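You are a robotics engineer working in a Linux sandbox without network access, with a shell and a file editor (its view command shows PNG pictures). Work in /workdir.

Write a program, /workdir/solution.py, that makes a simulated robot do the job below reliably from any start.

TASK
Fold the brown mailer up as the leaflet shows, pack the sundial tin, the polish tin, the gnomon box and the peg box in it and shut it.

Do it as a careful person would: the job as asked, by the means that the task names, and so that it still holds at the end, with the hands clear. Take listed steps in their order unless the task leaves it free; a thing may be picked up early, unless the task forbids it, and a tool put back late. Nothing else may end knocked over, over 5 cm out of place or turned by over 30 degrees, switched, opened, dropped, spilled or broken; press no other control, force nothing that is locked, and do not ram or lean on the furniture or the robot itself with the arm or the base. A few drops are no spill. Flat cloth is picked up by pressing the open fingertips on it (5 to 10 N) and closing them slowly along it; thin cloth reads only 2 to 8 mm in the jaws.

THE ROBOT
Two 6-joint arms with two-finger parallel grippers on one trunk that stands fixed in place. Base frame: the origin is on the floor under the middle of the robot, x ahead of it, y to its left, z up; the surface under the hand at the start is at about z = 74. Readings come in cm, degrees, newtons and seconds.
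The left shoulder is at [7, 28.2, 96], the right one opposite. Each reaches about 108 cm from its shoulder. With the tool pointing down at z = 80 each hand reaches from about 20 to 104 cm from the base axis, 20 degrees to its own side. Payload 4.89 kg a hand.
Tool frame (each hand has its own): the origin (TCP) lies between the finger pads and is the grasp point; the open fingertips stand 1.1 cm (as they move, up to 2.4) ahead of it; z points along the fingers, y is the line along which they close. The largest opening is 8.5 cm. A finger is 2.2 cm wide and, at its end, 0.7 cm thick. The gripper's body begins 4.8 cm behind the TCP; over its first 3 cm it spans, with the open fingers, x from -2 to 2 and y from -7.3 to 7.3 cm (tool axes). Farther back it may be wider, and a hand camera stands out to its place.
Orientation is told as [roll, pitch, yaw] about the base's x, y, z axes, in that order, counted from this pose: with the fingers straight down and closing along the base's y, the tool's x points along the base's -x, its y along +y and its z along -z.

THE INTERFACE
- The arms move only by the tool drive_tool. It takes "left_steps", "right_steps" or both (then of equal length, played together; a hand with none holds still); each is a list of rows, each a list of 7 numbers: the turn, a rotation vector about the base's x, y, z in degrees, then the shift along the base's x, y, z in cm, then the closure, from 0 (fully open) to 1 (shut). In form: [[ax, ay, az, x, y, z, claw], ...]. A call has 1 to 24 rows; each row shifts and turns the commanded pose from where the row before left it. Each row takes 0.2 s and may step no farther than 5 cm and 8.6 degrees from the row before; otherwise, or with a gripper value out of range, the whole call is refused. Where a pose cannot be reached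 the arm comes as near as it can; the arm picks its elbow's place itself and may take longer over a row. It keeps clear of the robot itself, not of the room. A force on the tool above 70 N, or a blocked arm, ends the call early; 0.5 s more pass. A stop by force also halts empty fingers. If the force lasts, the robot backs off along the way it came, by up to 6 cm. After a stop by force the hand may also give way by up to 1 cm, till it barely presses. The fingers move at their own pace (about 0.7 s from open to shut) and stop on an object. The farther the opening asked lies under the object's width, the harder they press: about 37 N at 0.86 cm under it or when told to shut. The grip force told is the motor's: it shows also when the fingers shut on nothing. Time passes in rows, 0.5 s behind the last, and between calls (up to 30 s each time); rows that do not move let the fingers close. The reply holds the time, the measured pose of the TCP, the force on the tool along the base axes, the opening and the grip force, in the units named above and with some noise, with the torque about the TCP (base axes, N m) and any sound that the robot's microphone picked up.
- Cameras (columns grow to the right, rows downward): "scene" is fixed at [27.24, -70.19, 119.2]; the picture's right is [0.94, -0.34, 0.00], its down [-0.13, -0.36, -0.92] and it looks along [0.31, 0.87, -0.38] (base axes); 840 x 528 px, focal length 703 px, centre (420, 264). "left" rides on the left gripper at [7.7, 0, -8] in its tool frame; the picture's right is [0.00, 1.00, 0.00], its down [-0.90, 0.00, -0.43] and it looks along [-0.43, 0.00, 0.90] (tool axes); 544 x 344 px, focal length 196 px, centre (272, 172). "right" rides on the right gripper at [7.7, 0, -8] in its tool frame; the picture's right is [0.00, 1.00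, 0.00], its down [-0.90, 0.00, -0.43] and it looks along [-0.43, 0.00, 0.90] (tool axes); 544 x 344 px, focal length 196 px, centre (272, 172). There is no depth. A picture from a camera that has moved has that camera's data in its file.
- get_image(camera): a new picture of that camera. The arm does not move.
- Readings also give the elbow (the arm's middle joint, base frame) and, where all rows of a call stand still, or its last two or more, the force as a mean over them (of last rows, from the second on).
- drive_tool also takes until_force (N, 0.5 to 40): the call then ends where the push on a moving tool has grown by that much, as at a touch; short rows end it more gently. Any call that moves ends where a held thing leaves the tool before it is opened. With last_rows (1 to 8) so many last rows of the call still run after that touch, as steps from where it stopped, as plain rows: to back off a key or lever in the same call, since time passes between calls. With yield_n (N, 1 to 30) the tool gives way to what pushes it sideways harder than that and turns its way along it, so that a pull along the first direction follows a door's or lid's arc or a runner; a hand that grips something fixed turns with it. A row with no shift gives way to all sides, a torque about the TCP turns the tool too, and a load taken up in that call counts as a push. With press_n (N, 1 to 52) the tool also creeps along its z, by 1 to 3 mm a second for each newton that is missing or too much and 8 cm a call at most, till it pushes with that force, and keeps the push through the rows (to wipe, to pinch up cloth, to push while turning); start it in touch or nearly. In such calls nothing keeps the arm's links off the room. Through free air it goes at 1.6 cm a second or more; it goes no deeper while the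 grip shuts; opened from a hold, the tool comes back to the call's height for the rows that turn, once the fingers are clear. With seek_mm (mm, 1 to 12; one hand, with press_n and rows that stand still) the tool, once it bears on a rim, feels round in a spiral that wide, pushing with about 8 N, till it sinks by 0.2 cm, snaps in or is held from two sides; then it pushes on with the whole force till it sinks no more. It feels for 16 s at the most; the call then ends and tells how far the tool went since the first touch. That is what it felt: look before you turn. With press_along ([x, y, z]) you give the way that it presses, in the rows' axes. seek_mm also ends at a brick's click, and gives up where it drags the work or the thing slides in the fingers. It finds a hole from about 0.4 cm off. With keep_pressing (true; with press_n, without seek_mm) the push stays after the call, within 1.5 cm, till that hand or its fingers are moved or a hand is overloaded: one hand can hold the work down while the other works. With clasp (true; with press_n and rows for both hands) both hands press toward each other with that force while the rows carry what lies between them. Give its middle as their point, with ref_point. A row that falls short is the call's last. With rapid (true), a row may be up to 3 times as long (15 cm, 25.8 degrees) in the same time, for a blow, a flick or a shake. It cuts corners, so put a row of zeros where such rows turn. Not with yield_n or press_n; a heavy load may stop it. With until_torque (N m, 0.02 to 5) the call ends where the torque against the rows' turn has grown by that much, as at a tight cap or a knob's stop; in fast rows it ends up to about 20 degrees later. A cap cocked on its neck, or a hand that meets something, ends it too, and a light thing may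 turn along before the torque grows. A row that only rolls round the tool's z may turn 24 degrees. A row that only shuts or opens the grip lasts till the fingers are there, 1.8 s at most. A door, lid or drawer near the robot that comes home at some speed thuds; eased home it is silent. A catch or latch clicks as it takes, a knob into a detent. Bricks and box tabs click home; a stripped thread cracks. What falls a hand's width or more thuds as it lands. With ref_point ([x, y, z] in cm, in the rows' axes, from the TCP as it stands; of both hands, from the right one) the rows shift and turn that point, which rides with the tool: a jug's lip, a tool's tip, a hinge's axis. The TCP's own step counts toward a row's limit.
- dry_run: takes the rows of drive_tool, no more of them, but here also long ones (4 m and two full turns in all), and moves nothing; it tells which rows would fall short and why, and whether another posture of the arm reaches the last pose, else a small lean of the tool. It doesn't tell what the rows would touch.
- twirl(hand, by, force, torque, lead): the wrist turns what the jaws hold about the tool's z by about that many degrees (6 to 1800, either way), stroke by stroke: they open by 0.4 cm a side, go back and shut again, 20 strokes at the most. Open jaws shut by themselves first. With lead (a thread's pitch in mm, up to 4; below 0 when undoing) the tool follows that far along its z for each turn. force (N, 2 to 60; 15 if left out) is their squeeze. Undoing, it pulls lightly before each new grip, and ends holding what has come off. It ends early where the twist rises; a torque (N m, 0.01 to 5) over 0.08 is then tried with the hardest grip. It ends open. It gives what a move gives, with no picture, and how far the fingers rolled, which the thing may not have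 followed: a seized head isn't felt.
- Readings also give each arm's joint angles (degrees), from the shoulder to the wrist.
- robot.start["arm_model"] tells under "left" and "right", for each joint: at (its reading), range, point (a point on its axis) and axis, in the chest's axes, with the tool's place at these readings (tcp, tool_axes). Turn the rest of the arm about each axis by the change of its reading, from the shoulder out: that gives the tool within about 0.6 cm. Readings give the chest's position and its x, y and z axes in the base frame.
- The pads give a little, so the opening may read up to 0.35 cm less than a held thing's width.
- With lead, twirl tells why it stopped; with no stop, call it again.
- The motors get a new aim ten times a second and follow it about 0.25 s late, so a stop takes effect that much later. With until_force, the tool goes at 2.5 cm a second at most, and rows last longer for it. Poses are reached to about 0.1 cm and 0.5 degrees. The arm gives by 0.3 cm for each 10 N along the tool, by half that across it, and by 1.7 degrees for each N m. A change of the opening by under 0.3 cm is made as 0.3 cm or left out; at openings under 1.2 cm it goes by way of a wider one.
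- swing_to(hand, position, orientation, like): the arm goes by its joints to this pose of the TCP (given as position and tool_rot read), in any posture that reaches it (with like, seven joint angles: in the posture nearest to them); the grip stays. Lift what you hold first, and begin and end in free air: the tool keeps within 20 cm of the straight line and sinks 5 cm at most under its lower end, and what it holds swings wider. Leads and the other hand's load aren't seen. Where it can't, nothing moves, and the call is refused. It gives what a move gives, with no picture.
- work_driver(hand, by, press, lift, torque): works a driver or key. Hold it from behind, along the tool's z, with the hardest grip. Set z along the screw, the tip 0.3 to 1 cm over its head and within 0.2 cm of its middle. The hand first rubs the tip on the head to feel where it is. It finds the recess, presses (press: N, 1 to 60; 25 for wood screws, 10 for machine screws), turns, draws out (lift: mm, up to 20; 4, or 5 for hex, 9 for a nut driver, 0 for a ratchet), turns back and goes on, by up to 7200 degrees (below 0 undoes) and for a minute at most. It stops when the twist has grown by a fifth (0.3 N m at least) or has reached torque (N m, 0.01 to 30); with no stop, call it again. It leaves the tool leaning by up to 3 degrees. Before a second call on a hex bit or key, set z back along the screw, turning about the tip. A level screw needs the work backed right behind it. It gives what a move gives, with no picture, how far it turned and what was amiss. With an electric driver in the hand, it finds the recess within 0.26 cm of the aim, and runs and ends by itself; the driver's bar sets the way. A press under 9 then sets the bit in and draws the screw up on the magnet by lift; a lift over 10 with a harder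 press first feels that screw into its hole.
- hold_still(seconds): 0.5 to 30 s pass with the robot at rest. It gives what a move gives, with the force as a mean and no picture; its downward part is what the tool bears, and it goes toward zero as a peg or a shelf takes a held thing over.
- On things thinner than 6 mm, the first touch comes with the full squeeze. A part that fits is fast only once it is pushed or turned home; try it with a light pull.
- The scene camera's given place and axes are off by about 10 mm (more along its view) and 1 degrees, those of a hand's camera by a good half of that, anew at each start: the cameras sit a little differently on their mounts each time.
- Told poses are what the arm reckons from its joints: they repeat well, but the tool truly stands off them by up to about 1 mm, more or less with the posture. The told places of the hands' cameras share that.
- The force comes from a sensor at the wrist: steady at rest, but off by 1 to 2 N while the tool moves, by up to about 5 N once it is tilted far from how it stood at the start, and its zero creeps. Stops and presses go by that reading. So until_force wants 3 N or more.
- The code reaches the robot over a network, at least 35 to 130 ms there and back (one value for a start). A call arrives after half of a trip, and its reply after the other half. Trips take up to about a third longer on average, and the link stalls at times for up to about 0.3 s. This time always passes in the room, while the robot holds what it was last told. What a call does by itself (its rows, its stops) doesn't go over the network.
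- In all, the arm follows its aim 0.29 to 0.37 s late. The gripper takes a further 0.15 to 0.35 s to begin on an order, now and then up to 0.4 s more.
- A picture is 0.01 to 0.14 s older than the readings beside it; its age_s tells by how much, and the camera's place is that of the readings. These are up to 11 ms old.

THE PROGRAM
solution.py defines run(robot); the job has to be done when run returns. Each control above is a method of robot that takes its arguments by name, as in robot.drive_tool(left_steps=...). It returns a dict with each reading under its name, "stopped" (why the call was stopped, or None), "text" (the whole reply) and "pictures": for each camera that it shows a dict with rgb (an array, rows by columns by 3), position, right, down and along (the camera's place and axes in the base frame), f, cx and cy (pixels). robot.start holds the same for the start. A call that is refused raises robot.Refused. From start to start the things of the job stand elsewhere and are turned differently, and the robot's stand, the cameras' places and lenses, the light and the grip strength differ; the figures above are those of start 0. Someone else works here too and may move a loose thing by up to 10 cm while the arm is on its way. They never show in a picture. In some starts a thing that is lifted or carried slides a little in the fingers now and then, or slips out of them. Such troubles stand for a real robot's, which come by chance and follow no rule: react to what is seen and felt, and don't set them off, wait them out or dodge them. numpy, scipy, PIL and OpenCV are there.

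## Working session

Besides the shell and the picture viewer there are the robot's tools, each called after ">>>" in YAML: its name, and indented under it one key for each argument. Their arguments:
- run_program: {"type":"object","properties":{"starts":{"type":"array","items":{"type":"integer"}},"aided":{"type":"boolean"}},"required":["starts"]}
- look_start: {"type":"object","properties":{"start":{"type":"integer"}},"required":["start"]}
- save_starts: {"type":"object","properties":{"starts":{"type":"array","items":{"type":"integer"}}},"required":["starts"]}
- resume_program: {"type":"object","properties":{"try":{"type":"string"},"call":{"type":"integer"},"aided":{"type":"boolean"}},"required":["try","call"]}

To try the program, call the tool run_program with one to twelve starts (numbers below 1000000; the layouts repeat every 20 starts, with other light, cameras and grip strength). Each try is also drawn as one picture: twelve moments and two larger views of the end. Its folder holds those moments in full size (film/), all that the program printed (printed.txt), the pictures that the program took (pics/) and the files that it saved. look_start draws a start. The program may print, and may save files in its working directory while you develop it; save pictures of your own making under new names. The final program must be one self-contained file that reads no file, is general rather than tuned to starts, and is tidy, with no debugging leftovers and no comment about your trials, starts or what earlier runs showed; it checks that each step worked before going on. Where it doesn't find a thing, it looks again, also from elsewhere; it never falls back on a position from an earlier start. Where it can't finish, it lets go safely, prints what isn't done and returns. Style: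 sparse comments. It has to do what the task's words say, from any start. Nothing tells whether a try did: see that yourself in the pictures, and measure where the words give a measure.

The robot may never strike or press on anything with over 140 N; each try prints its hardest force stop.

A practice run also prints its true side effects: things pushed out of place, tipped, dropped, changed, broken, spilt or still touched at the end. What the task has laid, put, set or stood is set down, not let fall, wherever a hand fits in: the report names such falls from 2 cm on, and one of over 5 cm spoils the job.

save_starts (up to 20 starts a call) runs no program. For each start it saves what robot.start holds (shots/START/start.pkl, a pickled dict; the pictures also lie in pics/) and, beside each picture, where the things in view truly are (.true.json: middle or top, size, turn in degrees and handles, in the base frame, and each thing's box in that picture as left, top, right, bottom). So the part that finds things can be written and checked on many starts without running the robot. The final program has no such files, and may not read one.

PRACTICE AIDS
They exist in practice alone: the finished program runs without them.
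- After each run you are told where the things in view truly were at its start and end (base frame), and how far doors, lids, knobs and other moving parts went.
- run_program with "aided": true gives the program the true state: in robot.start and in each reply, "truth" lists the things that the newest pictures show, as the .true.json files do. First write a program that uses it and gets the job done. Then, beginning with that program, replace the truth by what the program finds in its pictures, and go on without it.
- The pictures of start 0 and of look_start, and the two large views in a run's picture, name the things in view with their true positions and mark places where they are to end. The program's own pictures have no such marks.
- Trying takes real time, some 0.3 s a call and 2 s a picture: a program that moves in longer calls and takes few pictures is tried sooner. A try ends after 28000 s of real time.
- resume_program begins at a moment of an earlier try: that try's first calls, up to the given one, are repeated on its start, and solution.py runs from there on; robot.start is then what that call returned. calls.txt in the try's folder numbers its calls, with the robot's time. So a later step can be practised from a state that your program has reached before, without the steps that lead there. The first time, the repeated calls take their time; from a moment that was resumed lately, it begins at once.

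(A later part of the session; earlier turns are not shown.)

View /workdir/m.png

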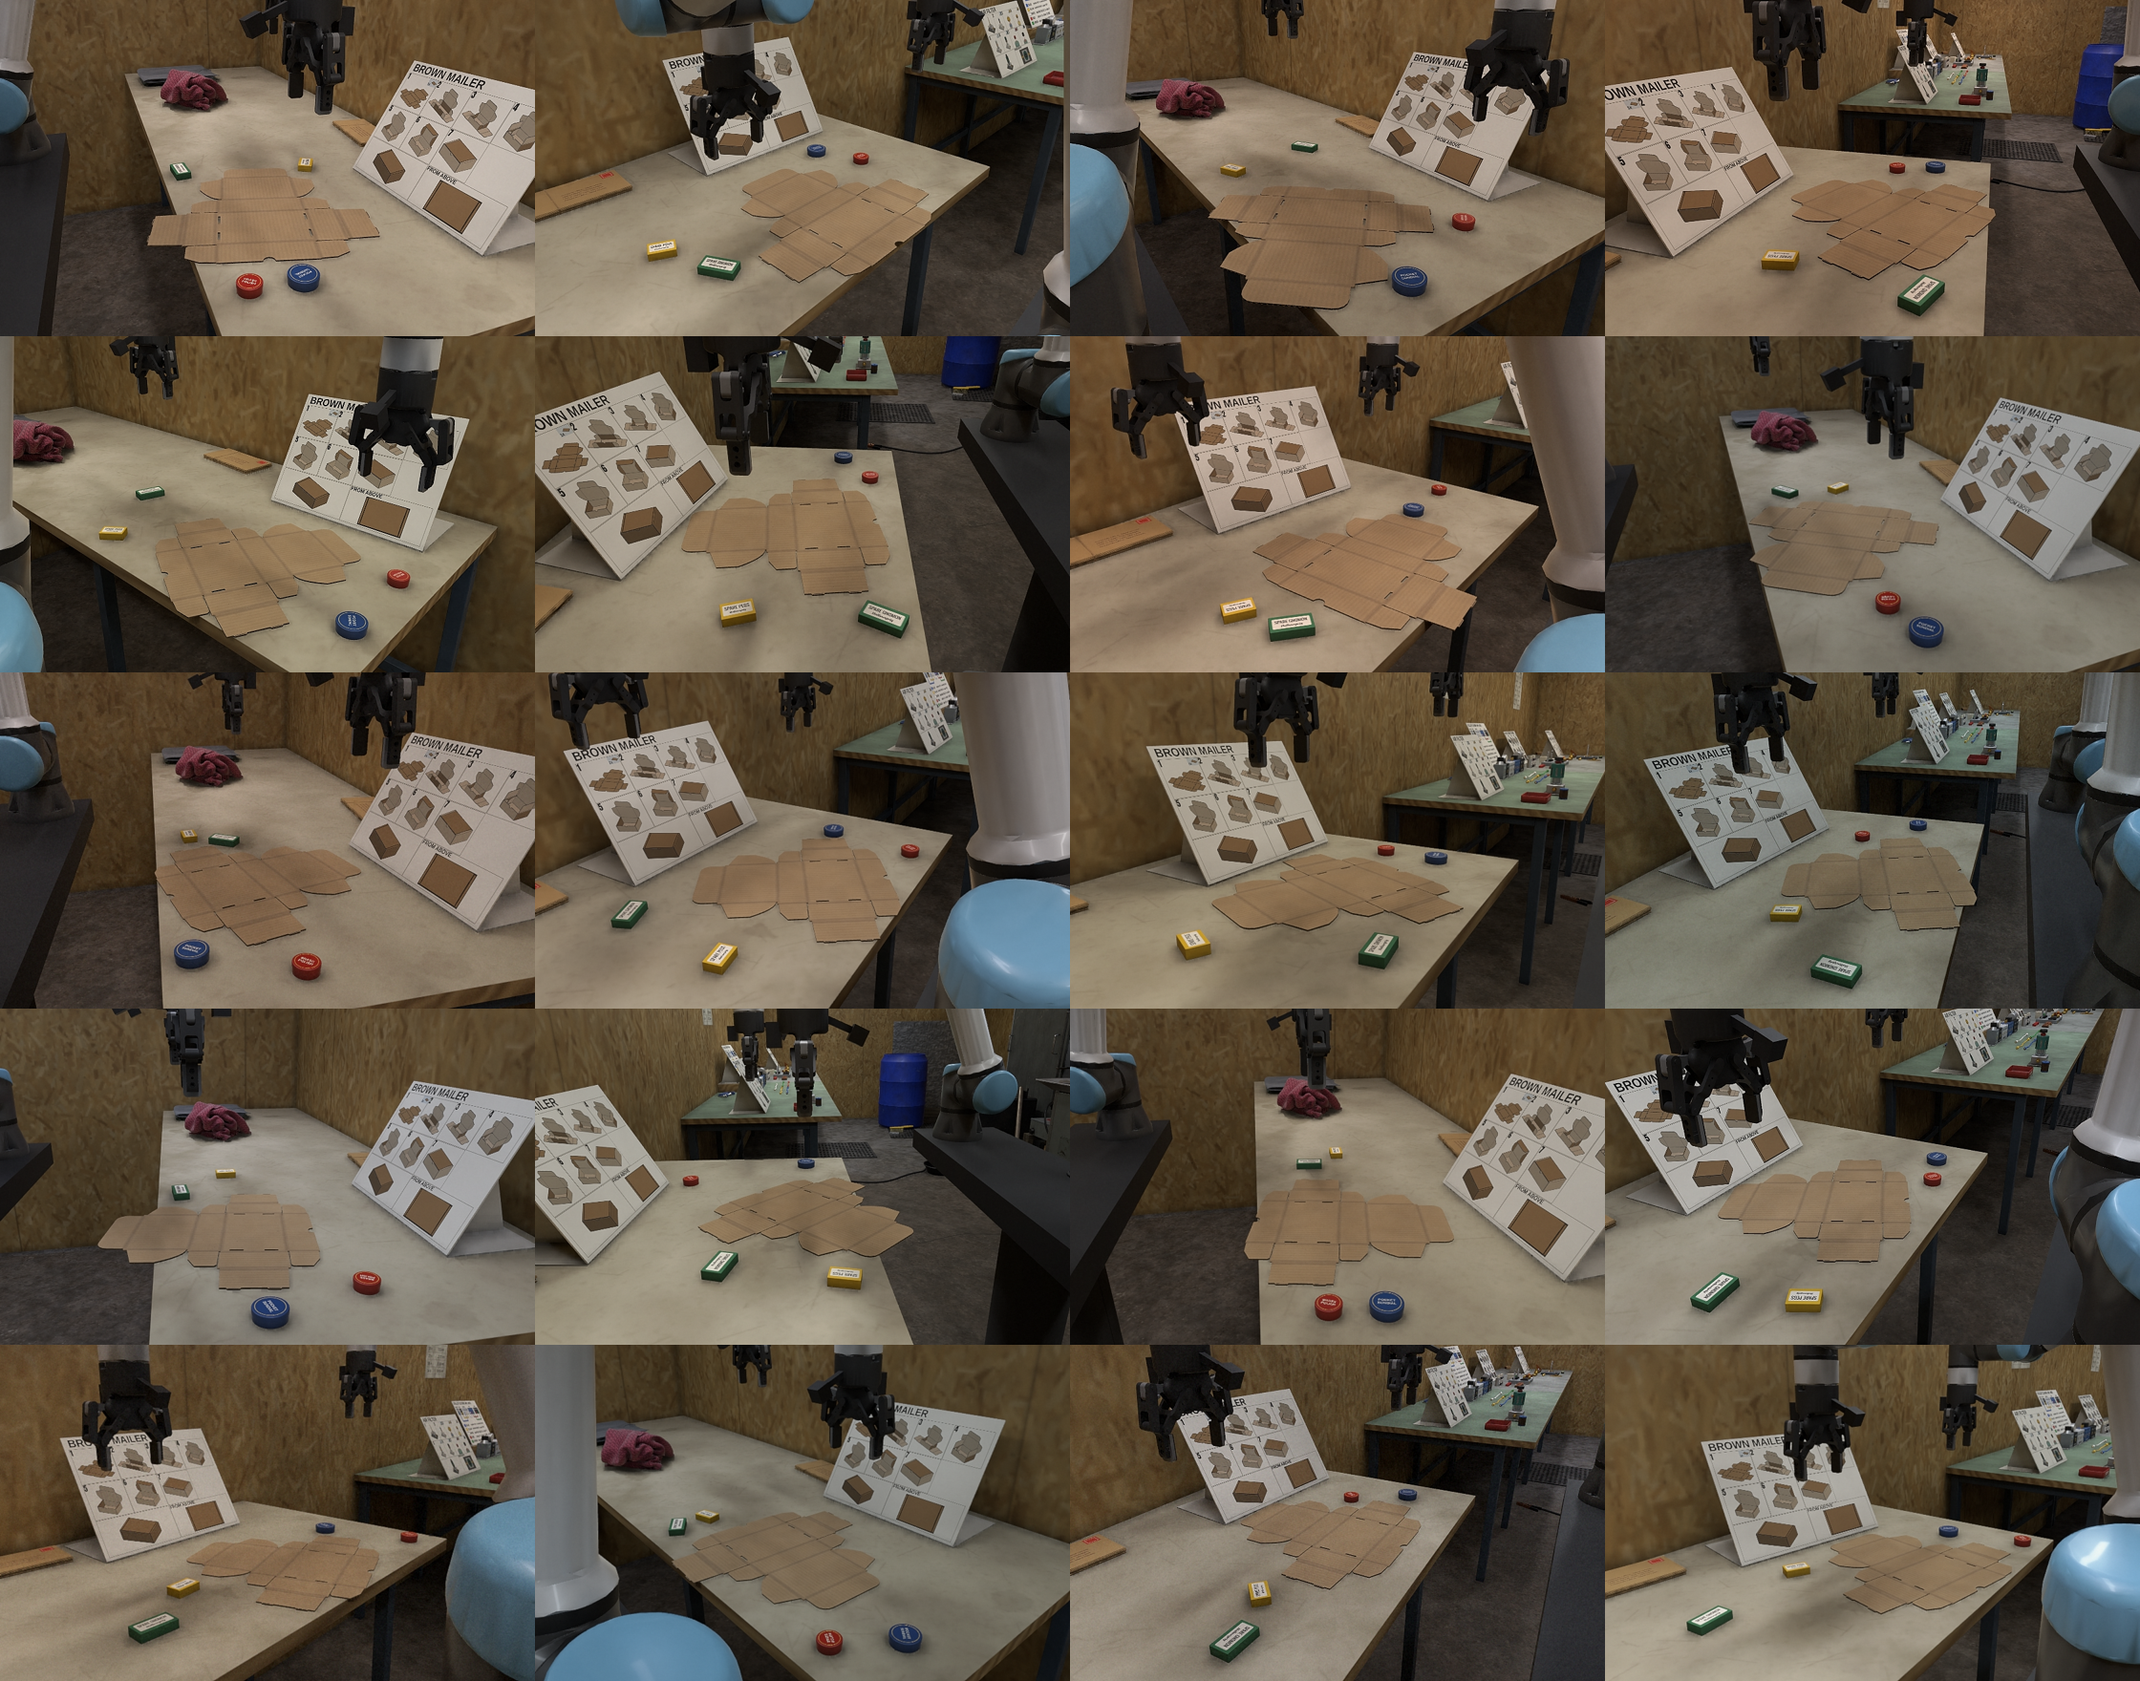

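View /workdir/leaf.png

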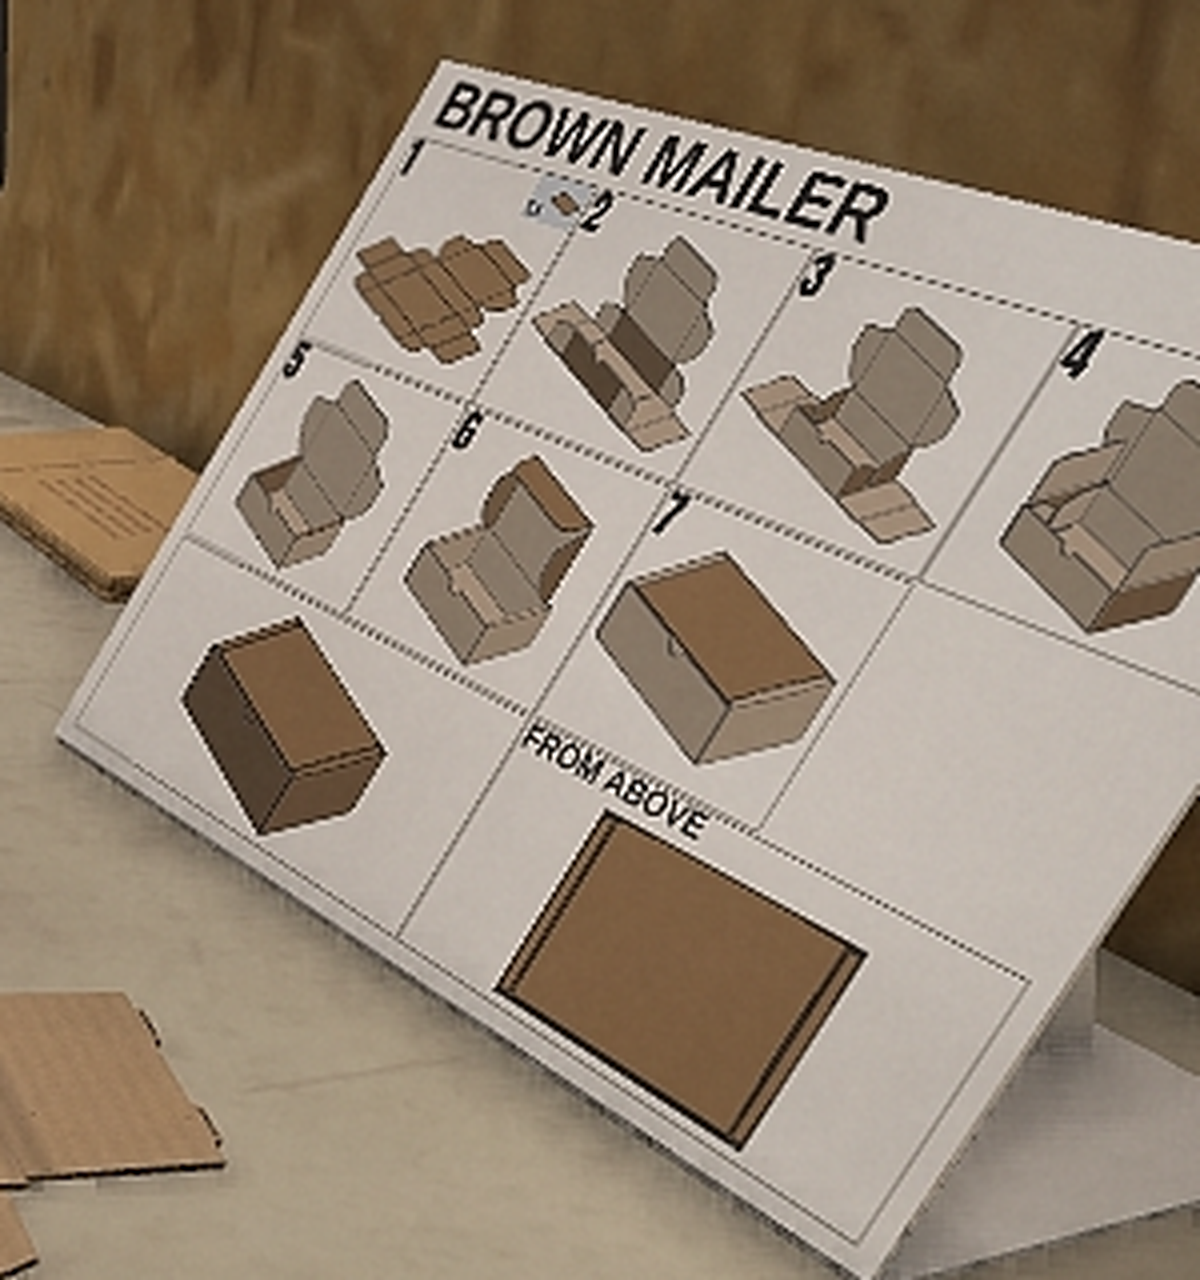

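```bash
cd /workdir; python3 -c "
import json,pickle,numpy as np
from collections import defaultdict
A=defaultdict(list)
for s in range(20):
    T={}
    for c in ['scene','right','left']:
        for t in json.load(open(f'shots/{s}/pics/000_{c}.true.json'))['things']: T[t['name']]=t
    m=T['brown mailer'];a=np.radians(m['yaw']);R=np.array([[np.cos(a),np.sin(a),0],[-np.sin(a),np.cos(a),0],[0,0,1]])
    for n,t in T.items():
        if 'pivot' in t:
            A[n].append(np.r_[R@(np.array(t['pivot'])-m['centre']),R@(np.array(t['centre'])-m['centre']),R@t['axis'],t['now'],t['shut_open'], R@(np.array(t['handles'][0])-m['centre']) if 'handles' in t else [0,0,0]])
np.set_printoptions(precision=2,suppress=True,linewidth=200)
for n in sorted(A): print(n[13:].ljust(18),len(A[n]),np.mean(A[n],0))
"
cat > /workdir/rect.py <<'E'
import json,pickle,numpy as np,cv2,sys
def rect(p,c,yaw,z,xr,yr,res):
    a=np.radians(yaw);X,Y=np.meshgrid(np.arange(xr[0],xr[1],1/res),np.arange(yr[1],yr[0],-1/res))
    P=np.stack([c[0]+X*np.cos(a)-Y*np.sin(a),c[1]+X*np.sin(a)+Y*np.cos(a),X*0+z],-1)-p['position']
    d=P@p['along'];u=p['cx']+p['f']*(P@p['right'])/d;v=p['cy']+p['f']*(P@p['down'])/d
    return cv2.remap(p['rgb'],(u-.5).astype('f'),(v-.5).astype('f'),cv2.INTER_CUBIC)
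if __name__=='__main__':
    o=[]
    for s in (5,12):
        d=pickle.load(open(f'shots/{s}/start.pkl','rb'));m=json.load(open(f'shots/{s}/pics/000_scene.true.json'))['things'][0]
        o.append(rect(d['pictures']['scene'],m['centre'],m['yaw'],74.3,(-26,26),(-16,34),16))
    cv2.imwrite('m.png',np.hstack(o)[...,::-1])
E
python3 rect.py
```

```text
back wall          8 [-0.    5.89  0.   -0.02  8.81  0.    1.    0.    0.    0.   90.    0.    0.    0.    0.  ]
front wall         7 [ 0.02 -5.89  0.    0.02 -8.78  0.   -1.   -0.    0.    0.   90.    0.    0.    0.    0.  ]
left back ear      16 [ -8.99   8.88   0.   -11.6    8.67   0.     0.     1.     0.     0.    90.     0.   -13.71   8.27   0.  ]
left front ear     10 [ -9.    -8.85   0.   -11.62  -8.65   0.     0.     1.     0.     0.    90.     0.   -13.68  -8.26   0.  ]
left inner wall    14 [-15.82   0.01   0.   -18.67   0.01   0.     0.     1.     0.     0.    90.     0.   -20.75   0.     0.  ]
left lid wing      15 [ -8.25  17.25   0.   -10.39  17.55   0.    -0.     1.     0.     0.    90.     0.   -12.34  18.79   0.  ]
left outer wall    14 [ -9.32   0.01   0.   -12.26   0.01   0.     0.     1.     0.     0.    90.     0.     0.     0.     0.  ]
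left wall top      16 [-15.14   0.     0.   -15.51   0.     0.     0.     1.     0.     0.    90.     0.     0.     0.     0.  ]
lid                9 [-0.02 11.7   0.   -0.04 17.44  0.    1.    0.    0.    0.   90.    0.    0.    0.    0.  ]
right back ear     13 [ 9.    8.88  0.   11.58  8.67  0.   -0.   -1.    0.    0.   90.    0.   13.69  8.29  0.  ]
right front ear    11 [ 9.   -8.86  0.   11.62 -8.65  0.    0.   -1.    0.    0.   90.    0.   13.68 -8.25  0.  ]
right inner wall   16 [15.81  0.02  0.   18.66  0.01  0.   -0.   -1.    0.    0.   90.    0.   20.74  0.04  0.  ]
right lid wing     10 [ 8.24 17.29  0.   10.35 17.57  0.   -0.   -1.    0.    0.   90.    0.   12.32 18.82  0.  ]
right outer wall   13 [ 9.33  0.03  0.   12.25  0.03  0.    0.   -1.    0.    0.   90.    0.    0.    0.    0.  ]
right wall top     16 [15.13  0.01  0.   15.5   0.03  0.   -0.   -1.    0.    0.   90.    0.    0.    0.    0.  ]
tuck flap          9 [-0.03 23.16  0.   -0.02 25.72  0.    1.    0.    0.    0.   90.    0.   -0.04 27.47  0.  ]
```

View /workdir/m.png

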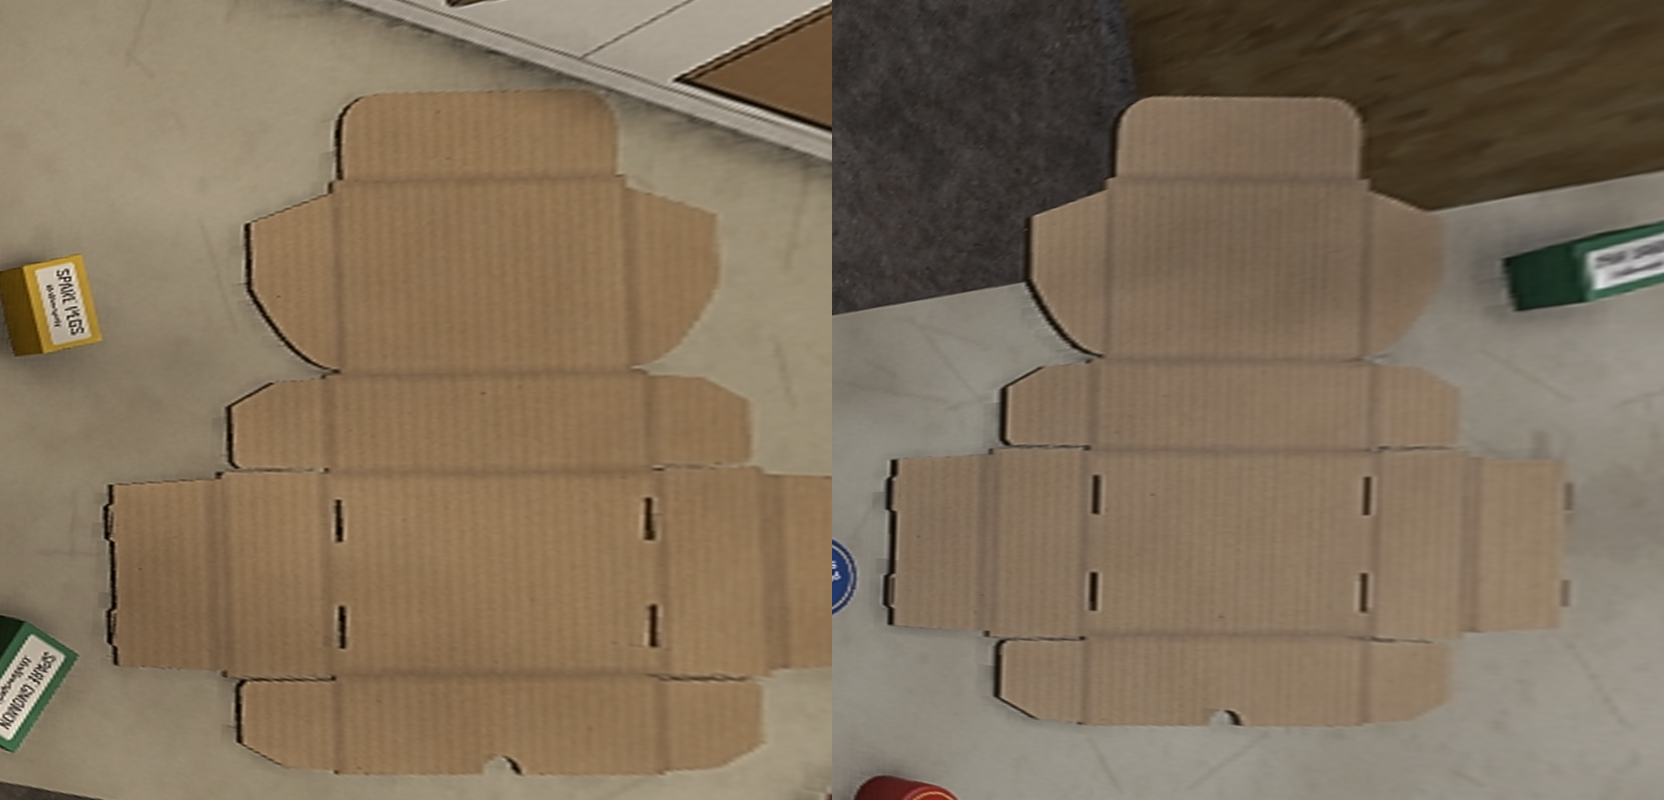

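```bash
mkdir -p /workdir/dev; cd /workdir/dev; cat > lib0.py <<'E'
import numpy as np, cv2, pickle, time
from scipy.spatial.transform import Rotation as Rot
np.set_printoptions(precision=2,suppress=True,linewidth=200)
R0=np.diag([-1.,1,-1])
def rpy(r,p,y): return Rot.from_euler('xyz',[r,p,y],degrees=True).as_matrix()@R0
def unit(v): v=np.array(v,float); return v/np.linalg.norm(v)
def frame(z,x):
    z=unit(z); y=unit(np.cross(z,x)); return np.c_[np.cross(y,z),y,z]
def rv(axis,deg): return Rot.from_rotvec(unit(axis)*np.radians(deg)).as_matrix()
class B:
    def __init__(s,robot):
        s.r=robot; s.last=robot.start; s.p={};s.R={};s.c={}; s.T={}
        for h in('left','right'):
            s.sync(h); s.c[h]=float(np.clip(1-s.last[h+'_finger_gap']/8.5,0,1))
            if s.c[h]>.93: s.c[h]=1.
        s.note(s.last)
    def note(s,o):
        t=o.get('truth')
        if t:
            if isinstance(t,dict): t=t['things']
            for x in t: s.T[x['name']]=x
            s.seen=t
    def sync(s,h):
        s.p[h]=np.array(s.last[h+'_position']); s.R[h]=rpy(*s.last[h+'_tool_rot'])
    def go(s,left=None,right=None,step=4,turn=8,**kw):
        W={h:(w if isinstance(w,list) else [w]) for h,w in(('left',left),('right',right)) if w is not None}
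        rows={h:[] for h in W}
        for i in range(max(map(len,W.values()))):
            D={};n=1
            for h in W:
                p,R,c=W[h][min(i,len(W[h])-1)]
                p=s.p[h] if p is None else np.array(p,float);R=s.R[h] if R is None else R;c=s.c[h] if c is None else c
                w=Rot.from_matrix(R@s.R[h].T).as_rotvec(degrees=True);d=p-s.p[h]
                n=max(n,int(np.ceil(np.linalg.norm(w)/turn)),int(np.ceil(np.linalg.norm(d)/step)));D[h]=(w,d,c)
                s.p[h],s.R[h],s.c[h]=p,R,c
            for h in W: rows[h]+=[[*map(float,D[h][0]/n),*map(float,D[h][1]/n),float(D[h][2])]]*n
        N=len(next(iter(rows.values())))
        for i in range(0,N,24):
            s.last=s.r.drive_tool(**{h+'_steps':rows[h][i:i+24] for h in W},**kw); s.note(s.last)
            if s.last['stopped']:
                print('STOP',s.last['stopped'])
                for h in W: s.sync(h)
                break
        return s.last
    def show(s,tag=''):
        o=s.last
        print(tag,'t',o['time_s'],*[f"| {h[0]} {o[h+'_position']} F{o[h+'_force']} g{o[h+'_finger_gap']}" for h in('left','right')],{k:v for k,v in o.items() if 'sound' in k or 'heard' in k} or '')
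    def pic(s,cam,name=None):
        o=s.r.get_image(camera=cam); s.note(o); p=o['pictures'][cam]
        if name: pickle.dump(dict(p),open(name+'.pkl','wb'))
        return p
    def ang(s):
        print('   ',{x['name'][13:]:x['now'] for x in s.seen if 'now' in x}, [(x['centre'],x['yaw'],x['tilt']) for x in s.seen if x['name']=='brown mailer'])
E
cat > t1.py <<'E'
def run(robot):
    b=B(robot); b.ang()
    t=time.time()
    o=b.go(left=([60,35,105],R0,0),right=([55,-40,105],R0,0)); print(o['text']); print(list(o.keys()),list(o['pictures']),time.time()-t); b.ang()
    Rd=rpy(0,25.5,0)
    def cam(c,R): return np.array(c)-R@[7.7,0,-8]
    for i,c in enumerate([(62,-6,108),(58,-6,98),(56,-20,91),(56,7,91),(74,-6,91),(46,-6,91)]):
        b.go(right=(cam(c,Rd),Rd,0)); b.pic('right',f'top{i}'); b.show()
    Rl=rpy(0,-35,0)
    b.go(right=(cam((70,-12,101),Rl),Rl,0)); b.pic('right','leaf'); b.show()
    # gripper views
    Rv=frame([0,-np.cos(np.radians(25.5)),np.sin(np.radians(25.5))],[0,0,1])
    Rv=frame([0,-1,0],[0,0,1])
    b.go(right=([55,-10,95],rpy(0,0,90),0))
    b.go(left=(cam((55,10,105),Rv),Rv,0)); b.show()
    for c in (0,.5,1):
        b.go(right=[(None,None,c)]*5); b.pic('left',f'grip{c}'); b.show()
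    b.go(right=(None,R0,1)); b.pic('left','gripside'); b.show()
    o=robot.get_image(camera='scene'); print(o['text'], list(o.keys()))
    b.go(left=([60,35,105],R0,0))
    b.go(right=[([45,-38,95],R0,1),([45,-38,78],R0,1)]); b.show()
    o=b.go(right=([45,-38,75.5],R0,1),step=.15,until_force=5); print(o['text'])
    b.go(right=[(None,None,None)]*3); b.show()
    for i in range(3): b.go(right=[(b.p['right']-[0,0,.1],None,None)]*3); b.show()
    b.go(right=([45,-38,90],R0,1)); b.show()
    print(time.time()-t)
E
cat lib0.py t1.py > ../solution.py
```

```text
(no output)
```

>>> run_program:
  starts: [18]
  aided: true

```text
start 18: the program ran to its end; ended at 52 s after 34 calls; force stops 0; side effects: none; picture: runs/002_start18/film.png
truly, at the start (base frame, cm): brown mailer middle [55.9, -6.7, 74.1], turned -89.0 degrees; sundial tin middle [54.3, -35.0, 74.9], turned -158.0 degrees; brown mailer inside top [56.3, -6.7, 74.3], turned -89.0 degrees; polish tin middle [67.1, -25.7, 74.9], turned 157.0 degrees; gnomon box middle [55.2, 33.8, 74.8], turned 89.0 degrees; peg box middle [59.8, 22.7, 74.8], turned -44.0 degrees; brown mailer right wall top middle [56.1, -22.2, 74.1], turned to 0.0 degrees (shut 90.0, open 0.0); brown mailer right outer wall middle [56.1, -19.0, 74.1], turned to -0.0 degrees (shut 90.0, open 0.0); brown mailer right front ear middle [47.4, -18.4, 74.1], turned to -0.0 degrees (shut 90.0, open 0.0); brown mailer right inner wall middle [56.1, -25.4, 74.1], turned to 0.0 degrees (shut 90.0, open 0.0); brown mailer right back ear middle [64.7, -18.2, 74.1], turned to 0.0 degrees (shut 90.0, open 0.0); brown mailer front wall middle [47.1, -6.8, 74.1], turned to 0.0 degrees (shut 90.0, open 0.0); brown mailer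 left inner wall middle [55.7, 11.9, 74.1], turned to 0.0 degrees (shut 90.0, open 0.0); brown mailer back wall middle [64.7, -6.6, 74.1], turned to -0.0 degrees (shut 90.0, open 0.0); brown mailer left wall top middle [55.7, 8.8, 74.1], turned to 0.0 degrees (shut 90.0, open 0.0); brown mailer left back ear middle [64.4, 5.0, 74.1], turned to 0.0 degrees (shut 90.0, open 0.0)
truly, at the end (base frame, cm): brown mailer middle [55.9, -6.7, 74.1], turned -89.0 degrees; sundial tin middle [54.3, -35.0, 74.9], turned -158.0 degrees; brown mailer inside top [56.3, -6.7, 74.3], turned -89.0 degrees; polish tin middle [67.1, -25.7, 74.9], turned 157.0 degrees; gnomon box middle [55.2, 33.8, 74.8], turned 89.0 degrees; peg box middle [59.8, 22.7, 74.8], turned -44.0 degrees; brown mailer right inner wall middle [56.1, -25.4, 74.1], turned to 0.0 degrees (shut 90.0, open 0.0); brown mailer left outer wall middle [55.7, 5.5, 74.1], turned to -0.0 degrees (shut 90.0, open 0.0); brown mailer left wall top middle [55.7, 8.8, 74.1], turned to 0.0 degrees (shut 90.0, open 0.0); brown mailer left front ear middle [47.1, 4.8, 74.1], turned to -0.0 degrees (shut 90.0, open 0.0); brown mailer right wall top middle [56.1, -22.2, 74.1], turned to 0.0 degrees (shut 90.0, open 0.0); brown mailer left inner wall middle [55.7, 11.9, 74.1], turned to 0.0 degrees (shut 90.0, open 0.0); brown mailer right front ear middle [47.4, -18.4, 74.1], turned to -0.0 degrees (shut 90.0, open 0.0); brown mailer left back ear middle [64.4, 5.0, 74.1], turned to 0.0 degrees (shut 90.0, open 0.0); brown mailer front wall middle [47.1, -6.8, 74.1], turned to 0.0 degrees (shut 90.0, open 0.0); brown mailer back wall middle [64.7, -6.6, 74.1], turned to -0.0 degrees (shut 90.0, open 0.0)
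truly, parts that move: brown mailer right wall top turns from 90 (shut) to 0 (open) degrees: 0 at the start, 0 to 0 on the way, 0 at the end; brown mailer right outer wall turns from 90 (shut) to 0 (open) degrees: -0 at the start, -0 to -0 on the way, -0 at the end; brown mailer right front ear turns from 90 (shut) to 0 (open) degrees: -0 at the start, -0 to -0 on the way, -0 at the end; brown mailer right inner wall turns from 90 (shut) to 0 (open) degrees: 0 at the start, 0 to 0 on the way, 0 at the end; brown mailer right back ear turns from 90 (shut) to 0 (open) degrees: 0 at the start, 0 to 0 on the way, 0 at the end; brown mailer front wall turns from 90 (shut) to 0 (open) degrees: 0 at the start, 0 to 0 on the way, 0 at the end; brown mailer left inner wall turns from 90 (shut) to 0 (open) degrees: 0 at the start, 0 to 0 on the way, 0 at the end; brown mailer back wall turns from 90 (shut) to 0 (open) degrees: -0 at the start, -0 to -0 on the way, -0 at the end
r [49.6, -6.04, 80.44] F[-0.1, 1.5, -0.2] g8.53 
 t 21.0 | l [59.93, 34.95, 104.97] F[0.3, 0.3, 0.2] g8.53 | r [80.98, -11.99, 98.95] F[1.4, -0.8, -1.4] g8.53 
 t 28.3 | l [55.13, 3.0, 97.61] F[-3.0, -3.2, -0.9] g8.53 | r [55.06, -9.98, 95.04] F[0.0, -0.2, -0.1] g8.53 
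 t 29.9 | l [55.13, 3.0, 97.61] F[-3.2, -3.3, -1.3] g8.53 | r [55.06, -9.98, 95.04] F[0.1, 0.1, -0.5] g8.53 
 t 32.2 | l [55.13, 3.0, 97.61] F[-3.0, -3.3, -1.2] g8.53 | r [55.06, -9.98, 95.04] F[-0.3, -0.1, -0.5] g4.28 
 t 34.7 | l [55.13, 3.0, 97.61] F[-3.1, -3.3, -1.3] g8.53 | r [55.06, -9.98, 95.04] F[-0.2, 0.6, -0.3] g0.0 
 t 37.8 | l [55.13, 3.0, 97.61] F[-3.1, -3.2, -1.3] g8.53 | r [55.06, -9.97, 95.05] F[0.0, 0.4, -0.7] g0.0 
taken ['stopped', 'text', 'taken', 'truth', 'pictures']
 t 42.0 | l [55.12, 3.02, 97.61] F[-3.2, -2.6, -1.7] g8.53 | r [45.05, -37.95, 78.07] F[0.3, 0.6, 0.1] g0.0 
STOP stopped in row 14 (right hand): the force on the tool changed by as much as was asked; the commanded pose now lies on the row's line, as far along as the tool got
time_s: 45.4
left_position: [55.13, 3.0, 97.61]
left_tool_rot: [-44.0, 87.2, 43.7]
left_force: [-3.1, -2.8, -1.5]
left_moment: [-0.34, -0.02, 0.32]
left_finger_gap: 8.53
left_grip_force: 0.0
left_joint angles: [1.6, 26.5, 0.0, 119.2, 127.2, 2.1, 69.5]
left_elbow: [24.92, 40.8, 134.01]
right_position: [45.05, -37.92, 76.36]
right_tool_rot: [0.0, 0.1, 0.0]
right_force: [0.3, 0.6, -0.2]
right_moment: [-0.04, -0.02, 0.0]
right_finger_gap: 0.0
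right_grip_force: 31.3
right_joint angles: [-14.0, 16.3, 0.0, 141.2, 157.4, 90.1, -14.0]
right_elbow: [17.79, -44.21, 136.78]
right joints allow a turn about the tool's z of: [190.0, -160.0]
chest position: [0.02, 0.01, 96.02]
chest axes: [[1.0, 0.0, 0.0], [0.0, 1.0, 0.0], [0.0, 0.0, 1.0]]
stopped in row 14 (right hand): the force on the tool changed by as much as was asked; the commanded pose now lies on the row's line, as far along as the tool got
 t 46.6 | l [55.13, 3.0, 97.61] F[-3.2, -2.8, -1.6] g8.53 | r [45.04, -37.92, 76.36] F[0.3, 0.1, -0.6] g0.0 
 t 47.9 | l [55.12, 3.0, 97.61] F[-3.2, -2.8, -1.4] g8.53 | r [45.04, -37.92, 76.36] F[0.0, 0.4, 2.2] g0.0 
 t 49.1 | l [55.12, 3.01, 97.61] F[-3.1, -2.9, -1.7] g8.53 | r [45.04, -37.92, 76.35] F[-1.5, 0.4, 5.2] g0.0 
 t 50.4 | l [55.11, 3.01, 97.62] F[-3.2, -2.9, -1.4] g8.53 | r [45.04, -37.92, 76.35] F[-1.7, 0.4, 8.3] g0.0 
 t 51.8 | l [55.13, 2.99, 97.6] F[-3.2, -2.9, -1.3] g8.53 | r [44.96, -37.99, 90.0] F[0.5, 0.2, -0.6] g0.0 
35.09557604789734
```

```bash
cd /workdir; R=runs/002_start18; ls $R $R/pics | head -80; head -c 1800 $R/printed.txt; head -c 1000 $R/calls.txt
```

```text
runs/002_start18:
calls.txt
film
film.png
grip0.5.pkl
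grip0.pkl
grip1.pkl
gripside.pkl
leaf.pkl
pics
printed.txt
solution.py
top0.pkl
top1.pkl
top2.pkl
top3.pkl
top4.pkl
top5.pkl

runs/002_start18/pics:
000_left.json
000_left.png
000_right.json
000_right.png
000_scene.json
000_scene.png
004_right.json
004_right.png
006_right.json
006_right.png
008_right.json
008_right.png
011_right.json
011_right.png
013_right.json
013_right.png
016_right.json
016_right.png
018_right.json
018_right.png
024_left.json
024_left.png
026_left.json
026_left.png
028_left.json
028_left.png
031_left.json
031_left.png
032_scene.json
032_scene.png
    {'right wall top': 0.0, 'right outer wall': -0.0, 'right front ear': -0.0, 'right inner wall': 0.0, 'right back ear': 0.0, 'front wall': 0.0, 'left inner wall': 0.0, 'back wall': -0.0, 'left wall top': 0.0, 'left back ear': 0.0} [([55.9, -6.7, 74.1], -89.0, 0)]
time_s: 1.7
left_position: [59.92, 34.98, 104.97]
left_tool_rot: [0.0, 0.0, 0.0]
left_force: [0.2, -0.5, 0.2]
left_moment: [0.08, 0.03, 0.0]
left_finger_gap: 8.53
left_grip_force: 0.0
left_joint angles: [-6.9, 6.2, 0.0, 97.2, 103.4, 90.0, -6.8]
left_elbow: [10.6, 41.87, 138.3]
right_position: [54.95, -40.02, 104.97]
right_tool_rot: [0.3, 0.1, -0.1]
right_force: [0.0, 0.8, -0.3]
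right_moment: [-0.1, -0.02, -0.01]
right_finger_gap: 8.53
right_grip_force: 0.1
right_joint angles: [-13.7, -1.3, 0.0, 105.0, 103.6, 89.7, -13.7]
right_elbow: [5.29, -41.09, 138.5]
left joints allow a turn about the tool's z of: [160.0, -180.0]
right joints allow a turn about the tool's z of: [180.0, -160.0]
chest position: [0.02, 0.02, 96.02]
chest axes: [[1.0, 0.0, 0.0], [0.0, 1.0, -0.0001], [0.0, 0.0001, 1.0]]
['stopped', 'text', 'time_s', 'left_position', 'left_tool_rot', 'left_force', 'left_moment', 'left_finger_gap', 'left_grip_force', 'left_joint angles', 'left_elbow', 'right_position', 'right_tool_rot', 'right_force', 'right_moment', 'right_finger_gap', 'right_grip_force', 'right_joint angles', 'right_elbow', "left joints allow a turn about the tool's z of", "right joints allow a turn about the tool's z of", 'chest position', 'chest axes', 'truth', 'pictures'] [] 0.9087307453155518
    {'right inner wall': 0.0, 'right wall top': 0.0, 'right outer wall': -0.0, 'right front ear': -0.0, 'left inner wall': 0.0, 'right back ear': 0.0, 'left wall top': 0.0, 'left outer wall': -0.0, 'right lid wing': 0.0, 'left back ear': 0.0} [([55.91 1.7 s drive_tool
2 5.2 s drive_tool
3 5.2 s get_image
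4 7.3 s drive_tool
5 7.3 s get_image
6 9.6 s drive_tool
7 9.7 s get_image
8 12.6 s drive_tool
9 12.6 s get_image
10 15.3 s drive_tool
11 15.3 s get_image
12 18.2 s drive_tool
13 18.4 s get_image
14 21.0 s drive_tool
15 21.0 s get_image
16 24.1 s drive_tool
17 28.3 s drive_tool
18 29.9 s drive_tool
19 30.0 s get_image
20 32.2 s drive_tool
21 32.3 s get_image
22 34.7 s drive_tool
23 34.8 s get_image
24 37.8 s drive_tool
25 37.9 s get_image
26 37.9 s get_image
27 38.8 s drive_tool
28 42.0 s drive_tool
29 45.4 s drive_tool
30 46.6 s drive_tool
31 47.9 s drive_tool
32 49.1 s drive_tool
33 50.4 s drive_tool
34 51.8 s drive_tool
```

```bash
cd /workdir; cat > mont.py <<'E'
import sys,cv2,numpy as np,glob
# usage: mont.py cols width files...
def mont(files,cols,w,crop=None,out='/workdir/m.png'):
    ims=[]
    for f in files:
        im=cv2.imread(f)
        if crop and im.shape[1]>600: im=im[crop[1]:crop[3],crop[0]:crop[2]]
        h=int(im.shape[0]*w/im.shape[1]) if not ims else ims[0].shape[0]
        im=cv2.resize(im,(w,h),interpolation=cv2.INTER_CUBIC if w>im.shape[1] else cv2.INTER_AREA)
        im=(255*(im/255.)**.7).astype('uint8')
        cv2.putText(im,f.split('/')[-1][:-4],(4,14),0,.45,(0,255,255),1); ims.append(im)
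    while len(ims)%cols: ims.append(ims[0]*0)
    cv2.imwrite(out,np.vstack([np.hstack(ims[i:i+cols]) for i in range(0,len(ims),cols)]))
if __name__=='__main__':
    a=sys.argv[1:];crop=None
    if ',' in a[0]: crop=list(map(int,a.pop(0).split(',')))
    mont(a[2:],int(a[0]),int(a[1]),crop)
E
R=runs/002_start18/pics; python3 mont.py 2 816 $R/{006,018}_right.png $R/0{24,26,28,31}_left.png
```

```text
(no output)
```

View /workdir/m.png

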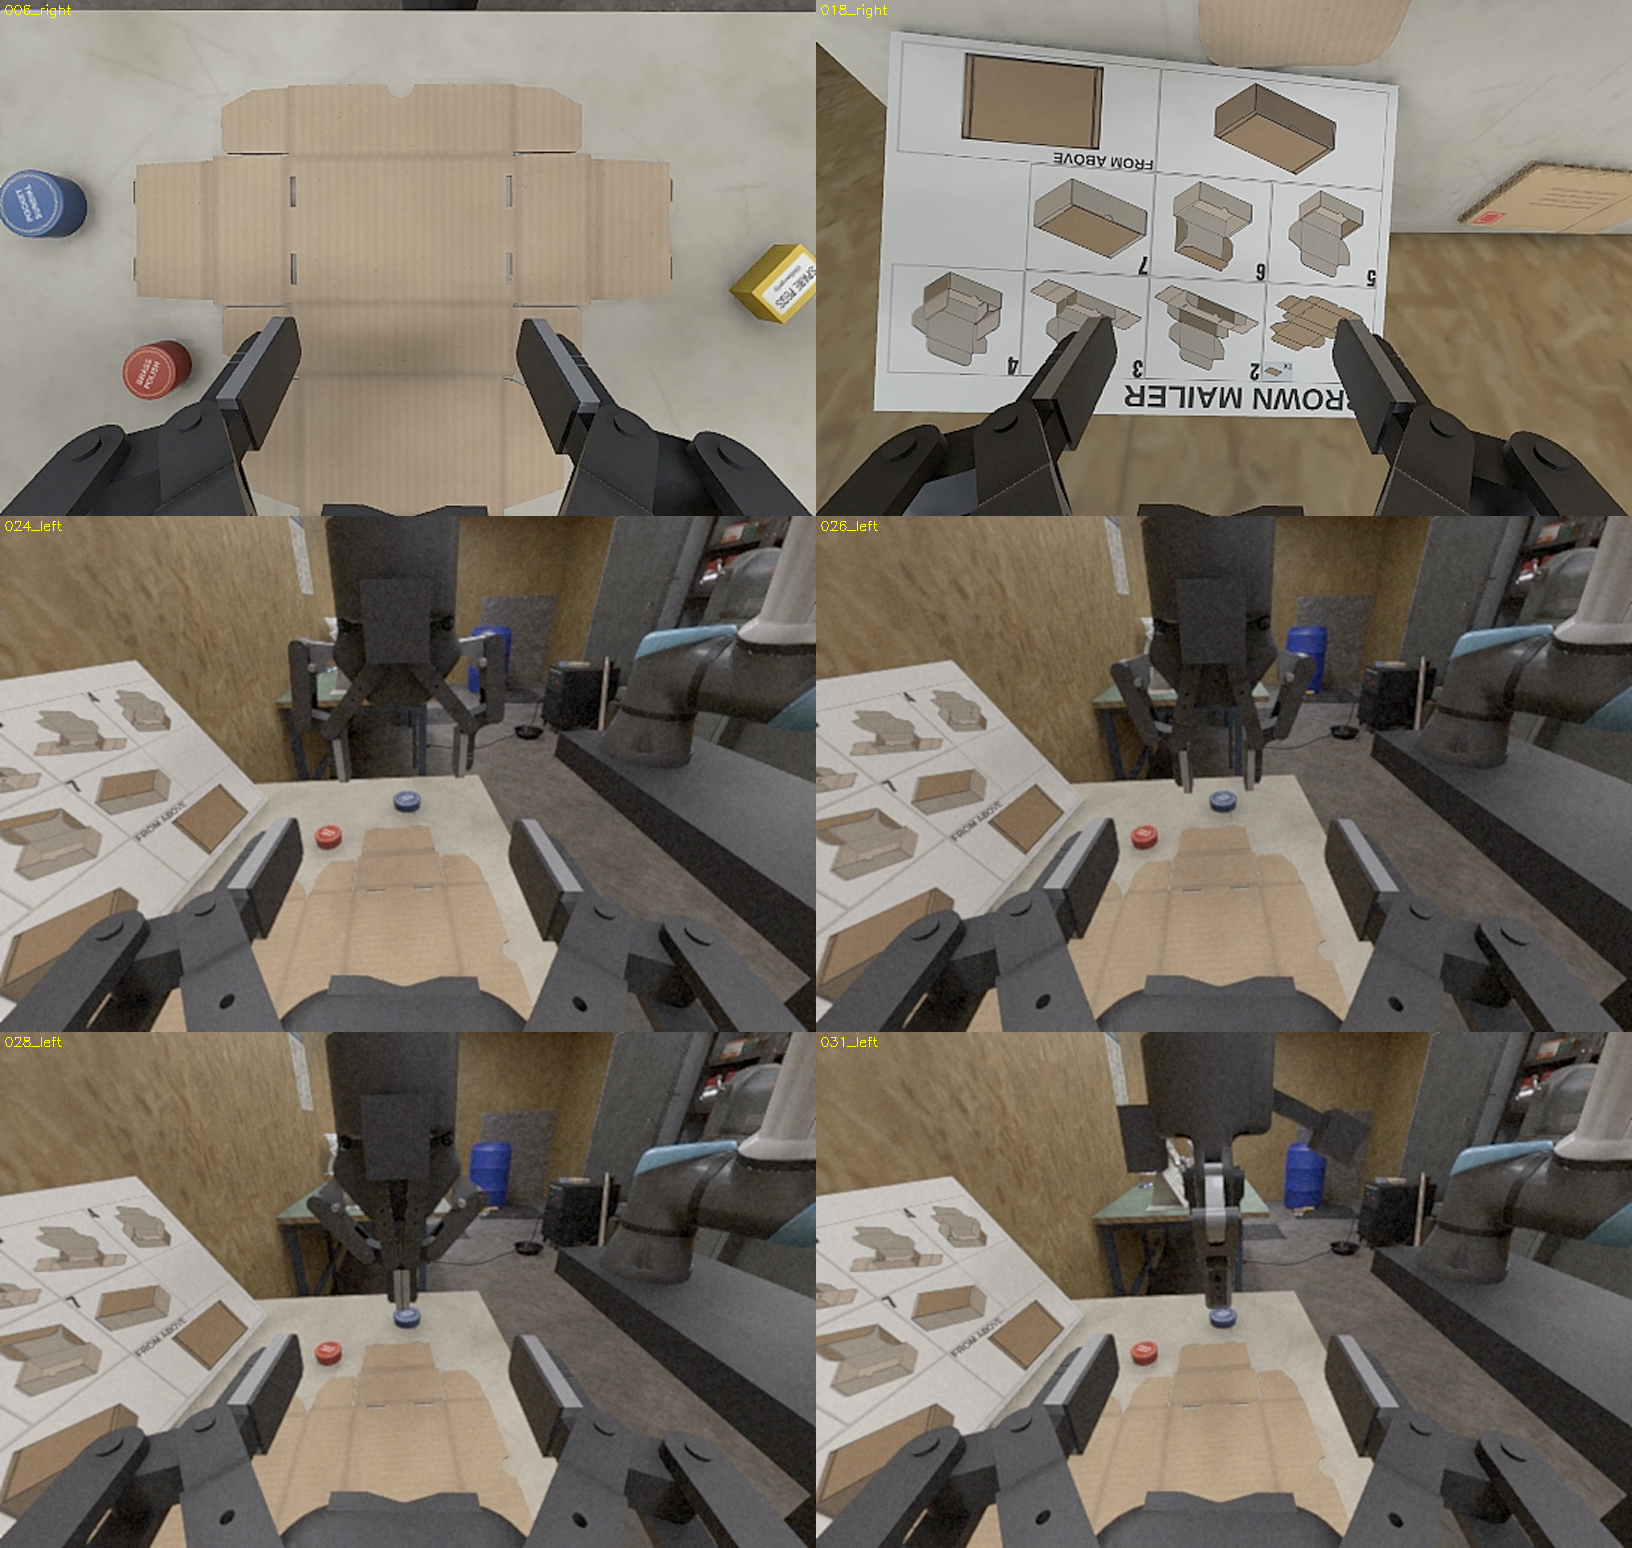

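```bash
cd /workdir; cat > /tmp/a.py <<'E'
import sys;sys.path.insert(0,'/workdir')
from rect import *
R='runs/002_start18/'
p=pickle.load(open(R+'top0.pkl','rb'))
def grid(im,xr,yr,res,st=2):
    im=np.ascontiguousarray(im);o=im.copy()
    for x in range(int(np.ceil(xr[0]/st))*st,xr[1],st):
        u=int((x-xr[0])*res);cv2.line(o,(u,0),(u,9999),(0,0,255),1);cv2.putText(im,str(x),(u,12),0,.4,(255,255,0));cv2.putText(o,str(x),(u,12),0,.4,(255,255,0))
    for y in range(int(np.ceil(yr[0]/st))*st,yr[1],st):
        v=int((yr[1]-y)*res);cv2.line(o,(0,v),(9999,v),(0,0,255),1);cv2.putText(im,str(y),(0,v),0,.4,(255,255,0));cv2.putText(o,str(y),(0,v),0,.4,(255,255,0))
    return cv2.addWeighted(im,.7,o,.3,0)
def plane(p,o,ex,ey,xr,yr,res):
    X,Y=np.meshgrid(np.arange(xr[0],xr[1],1/res),np.arange(yr[1],yr[0],-1/res))
    P=np.array(o)+X[...,None]*ex+Y[...,None]*np.array(ey)-p['position']
    d=P@p['along'];u=p['cx']+p['f']*(P@p['right'])/d;v=p['cy']+p['f']*(P@p['down'])/d
    return grid((255*(cv2.remap(p['rgb'],(u-.5).astype('f'),(v-.5).astype('f'),cv2.INTER_CUBIC)/255)**.5).astype('uint8'),xr,yr,res)
o=[plane(pickle.load(open(R+n+'.pkl','rb')),[55.06,-9.98,95.04-2.36],[1,0,0],[0,0,1],(-9,9) if n!='gripside' else (-12,8),(-1,18),30) for n in('grip0','grip1','gripside')]
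cv2.imwrite('m.png',np.hstack(o)[...,::-1])
E
python3 /tmp/a.py
```

```text
(no output)
```

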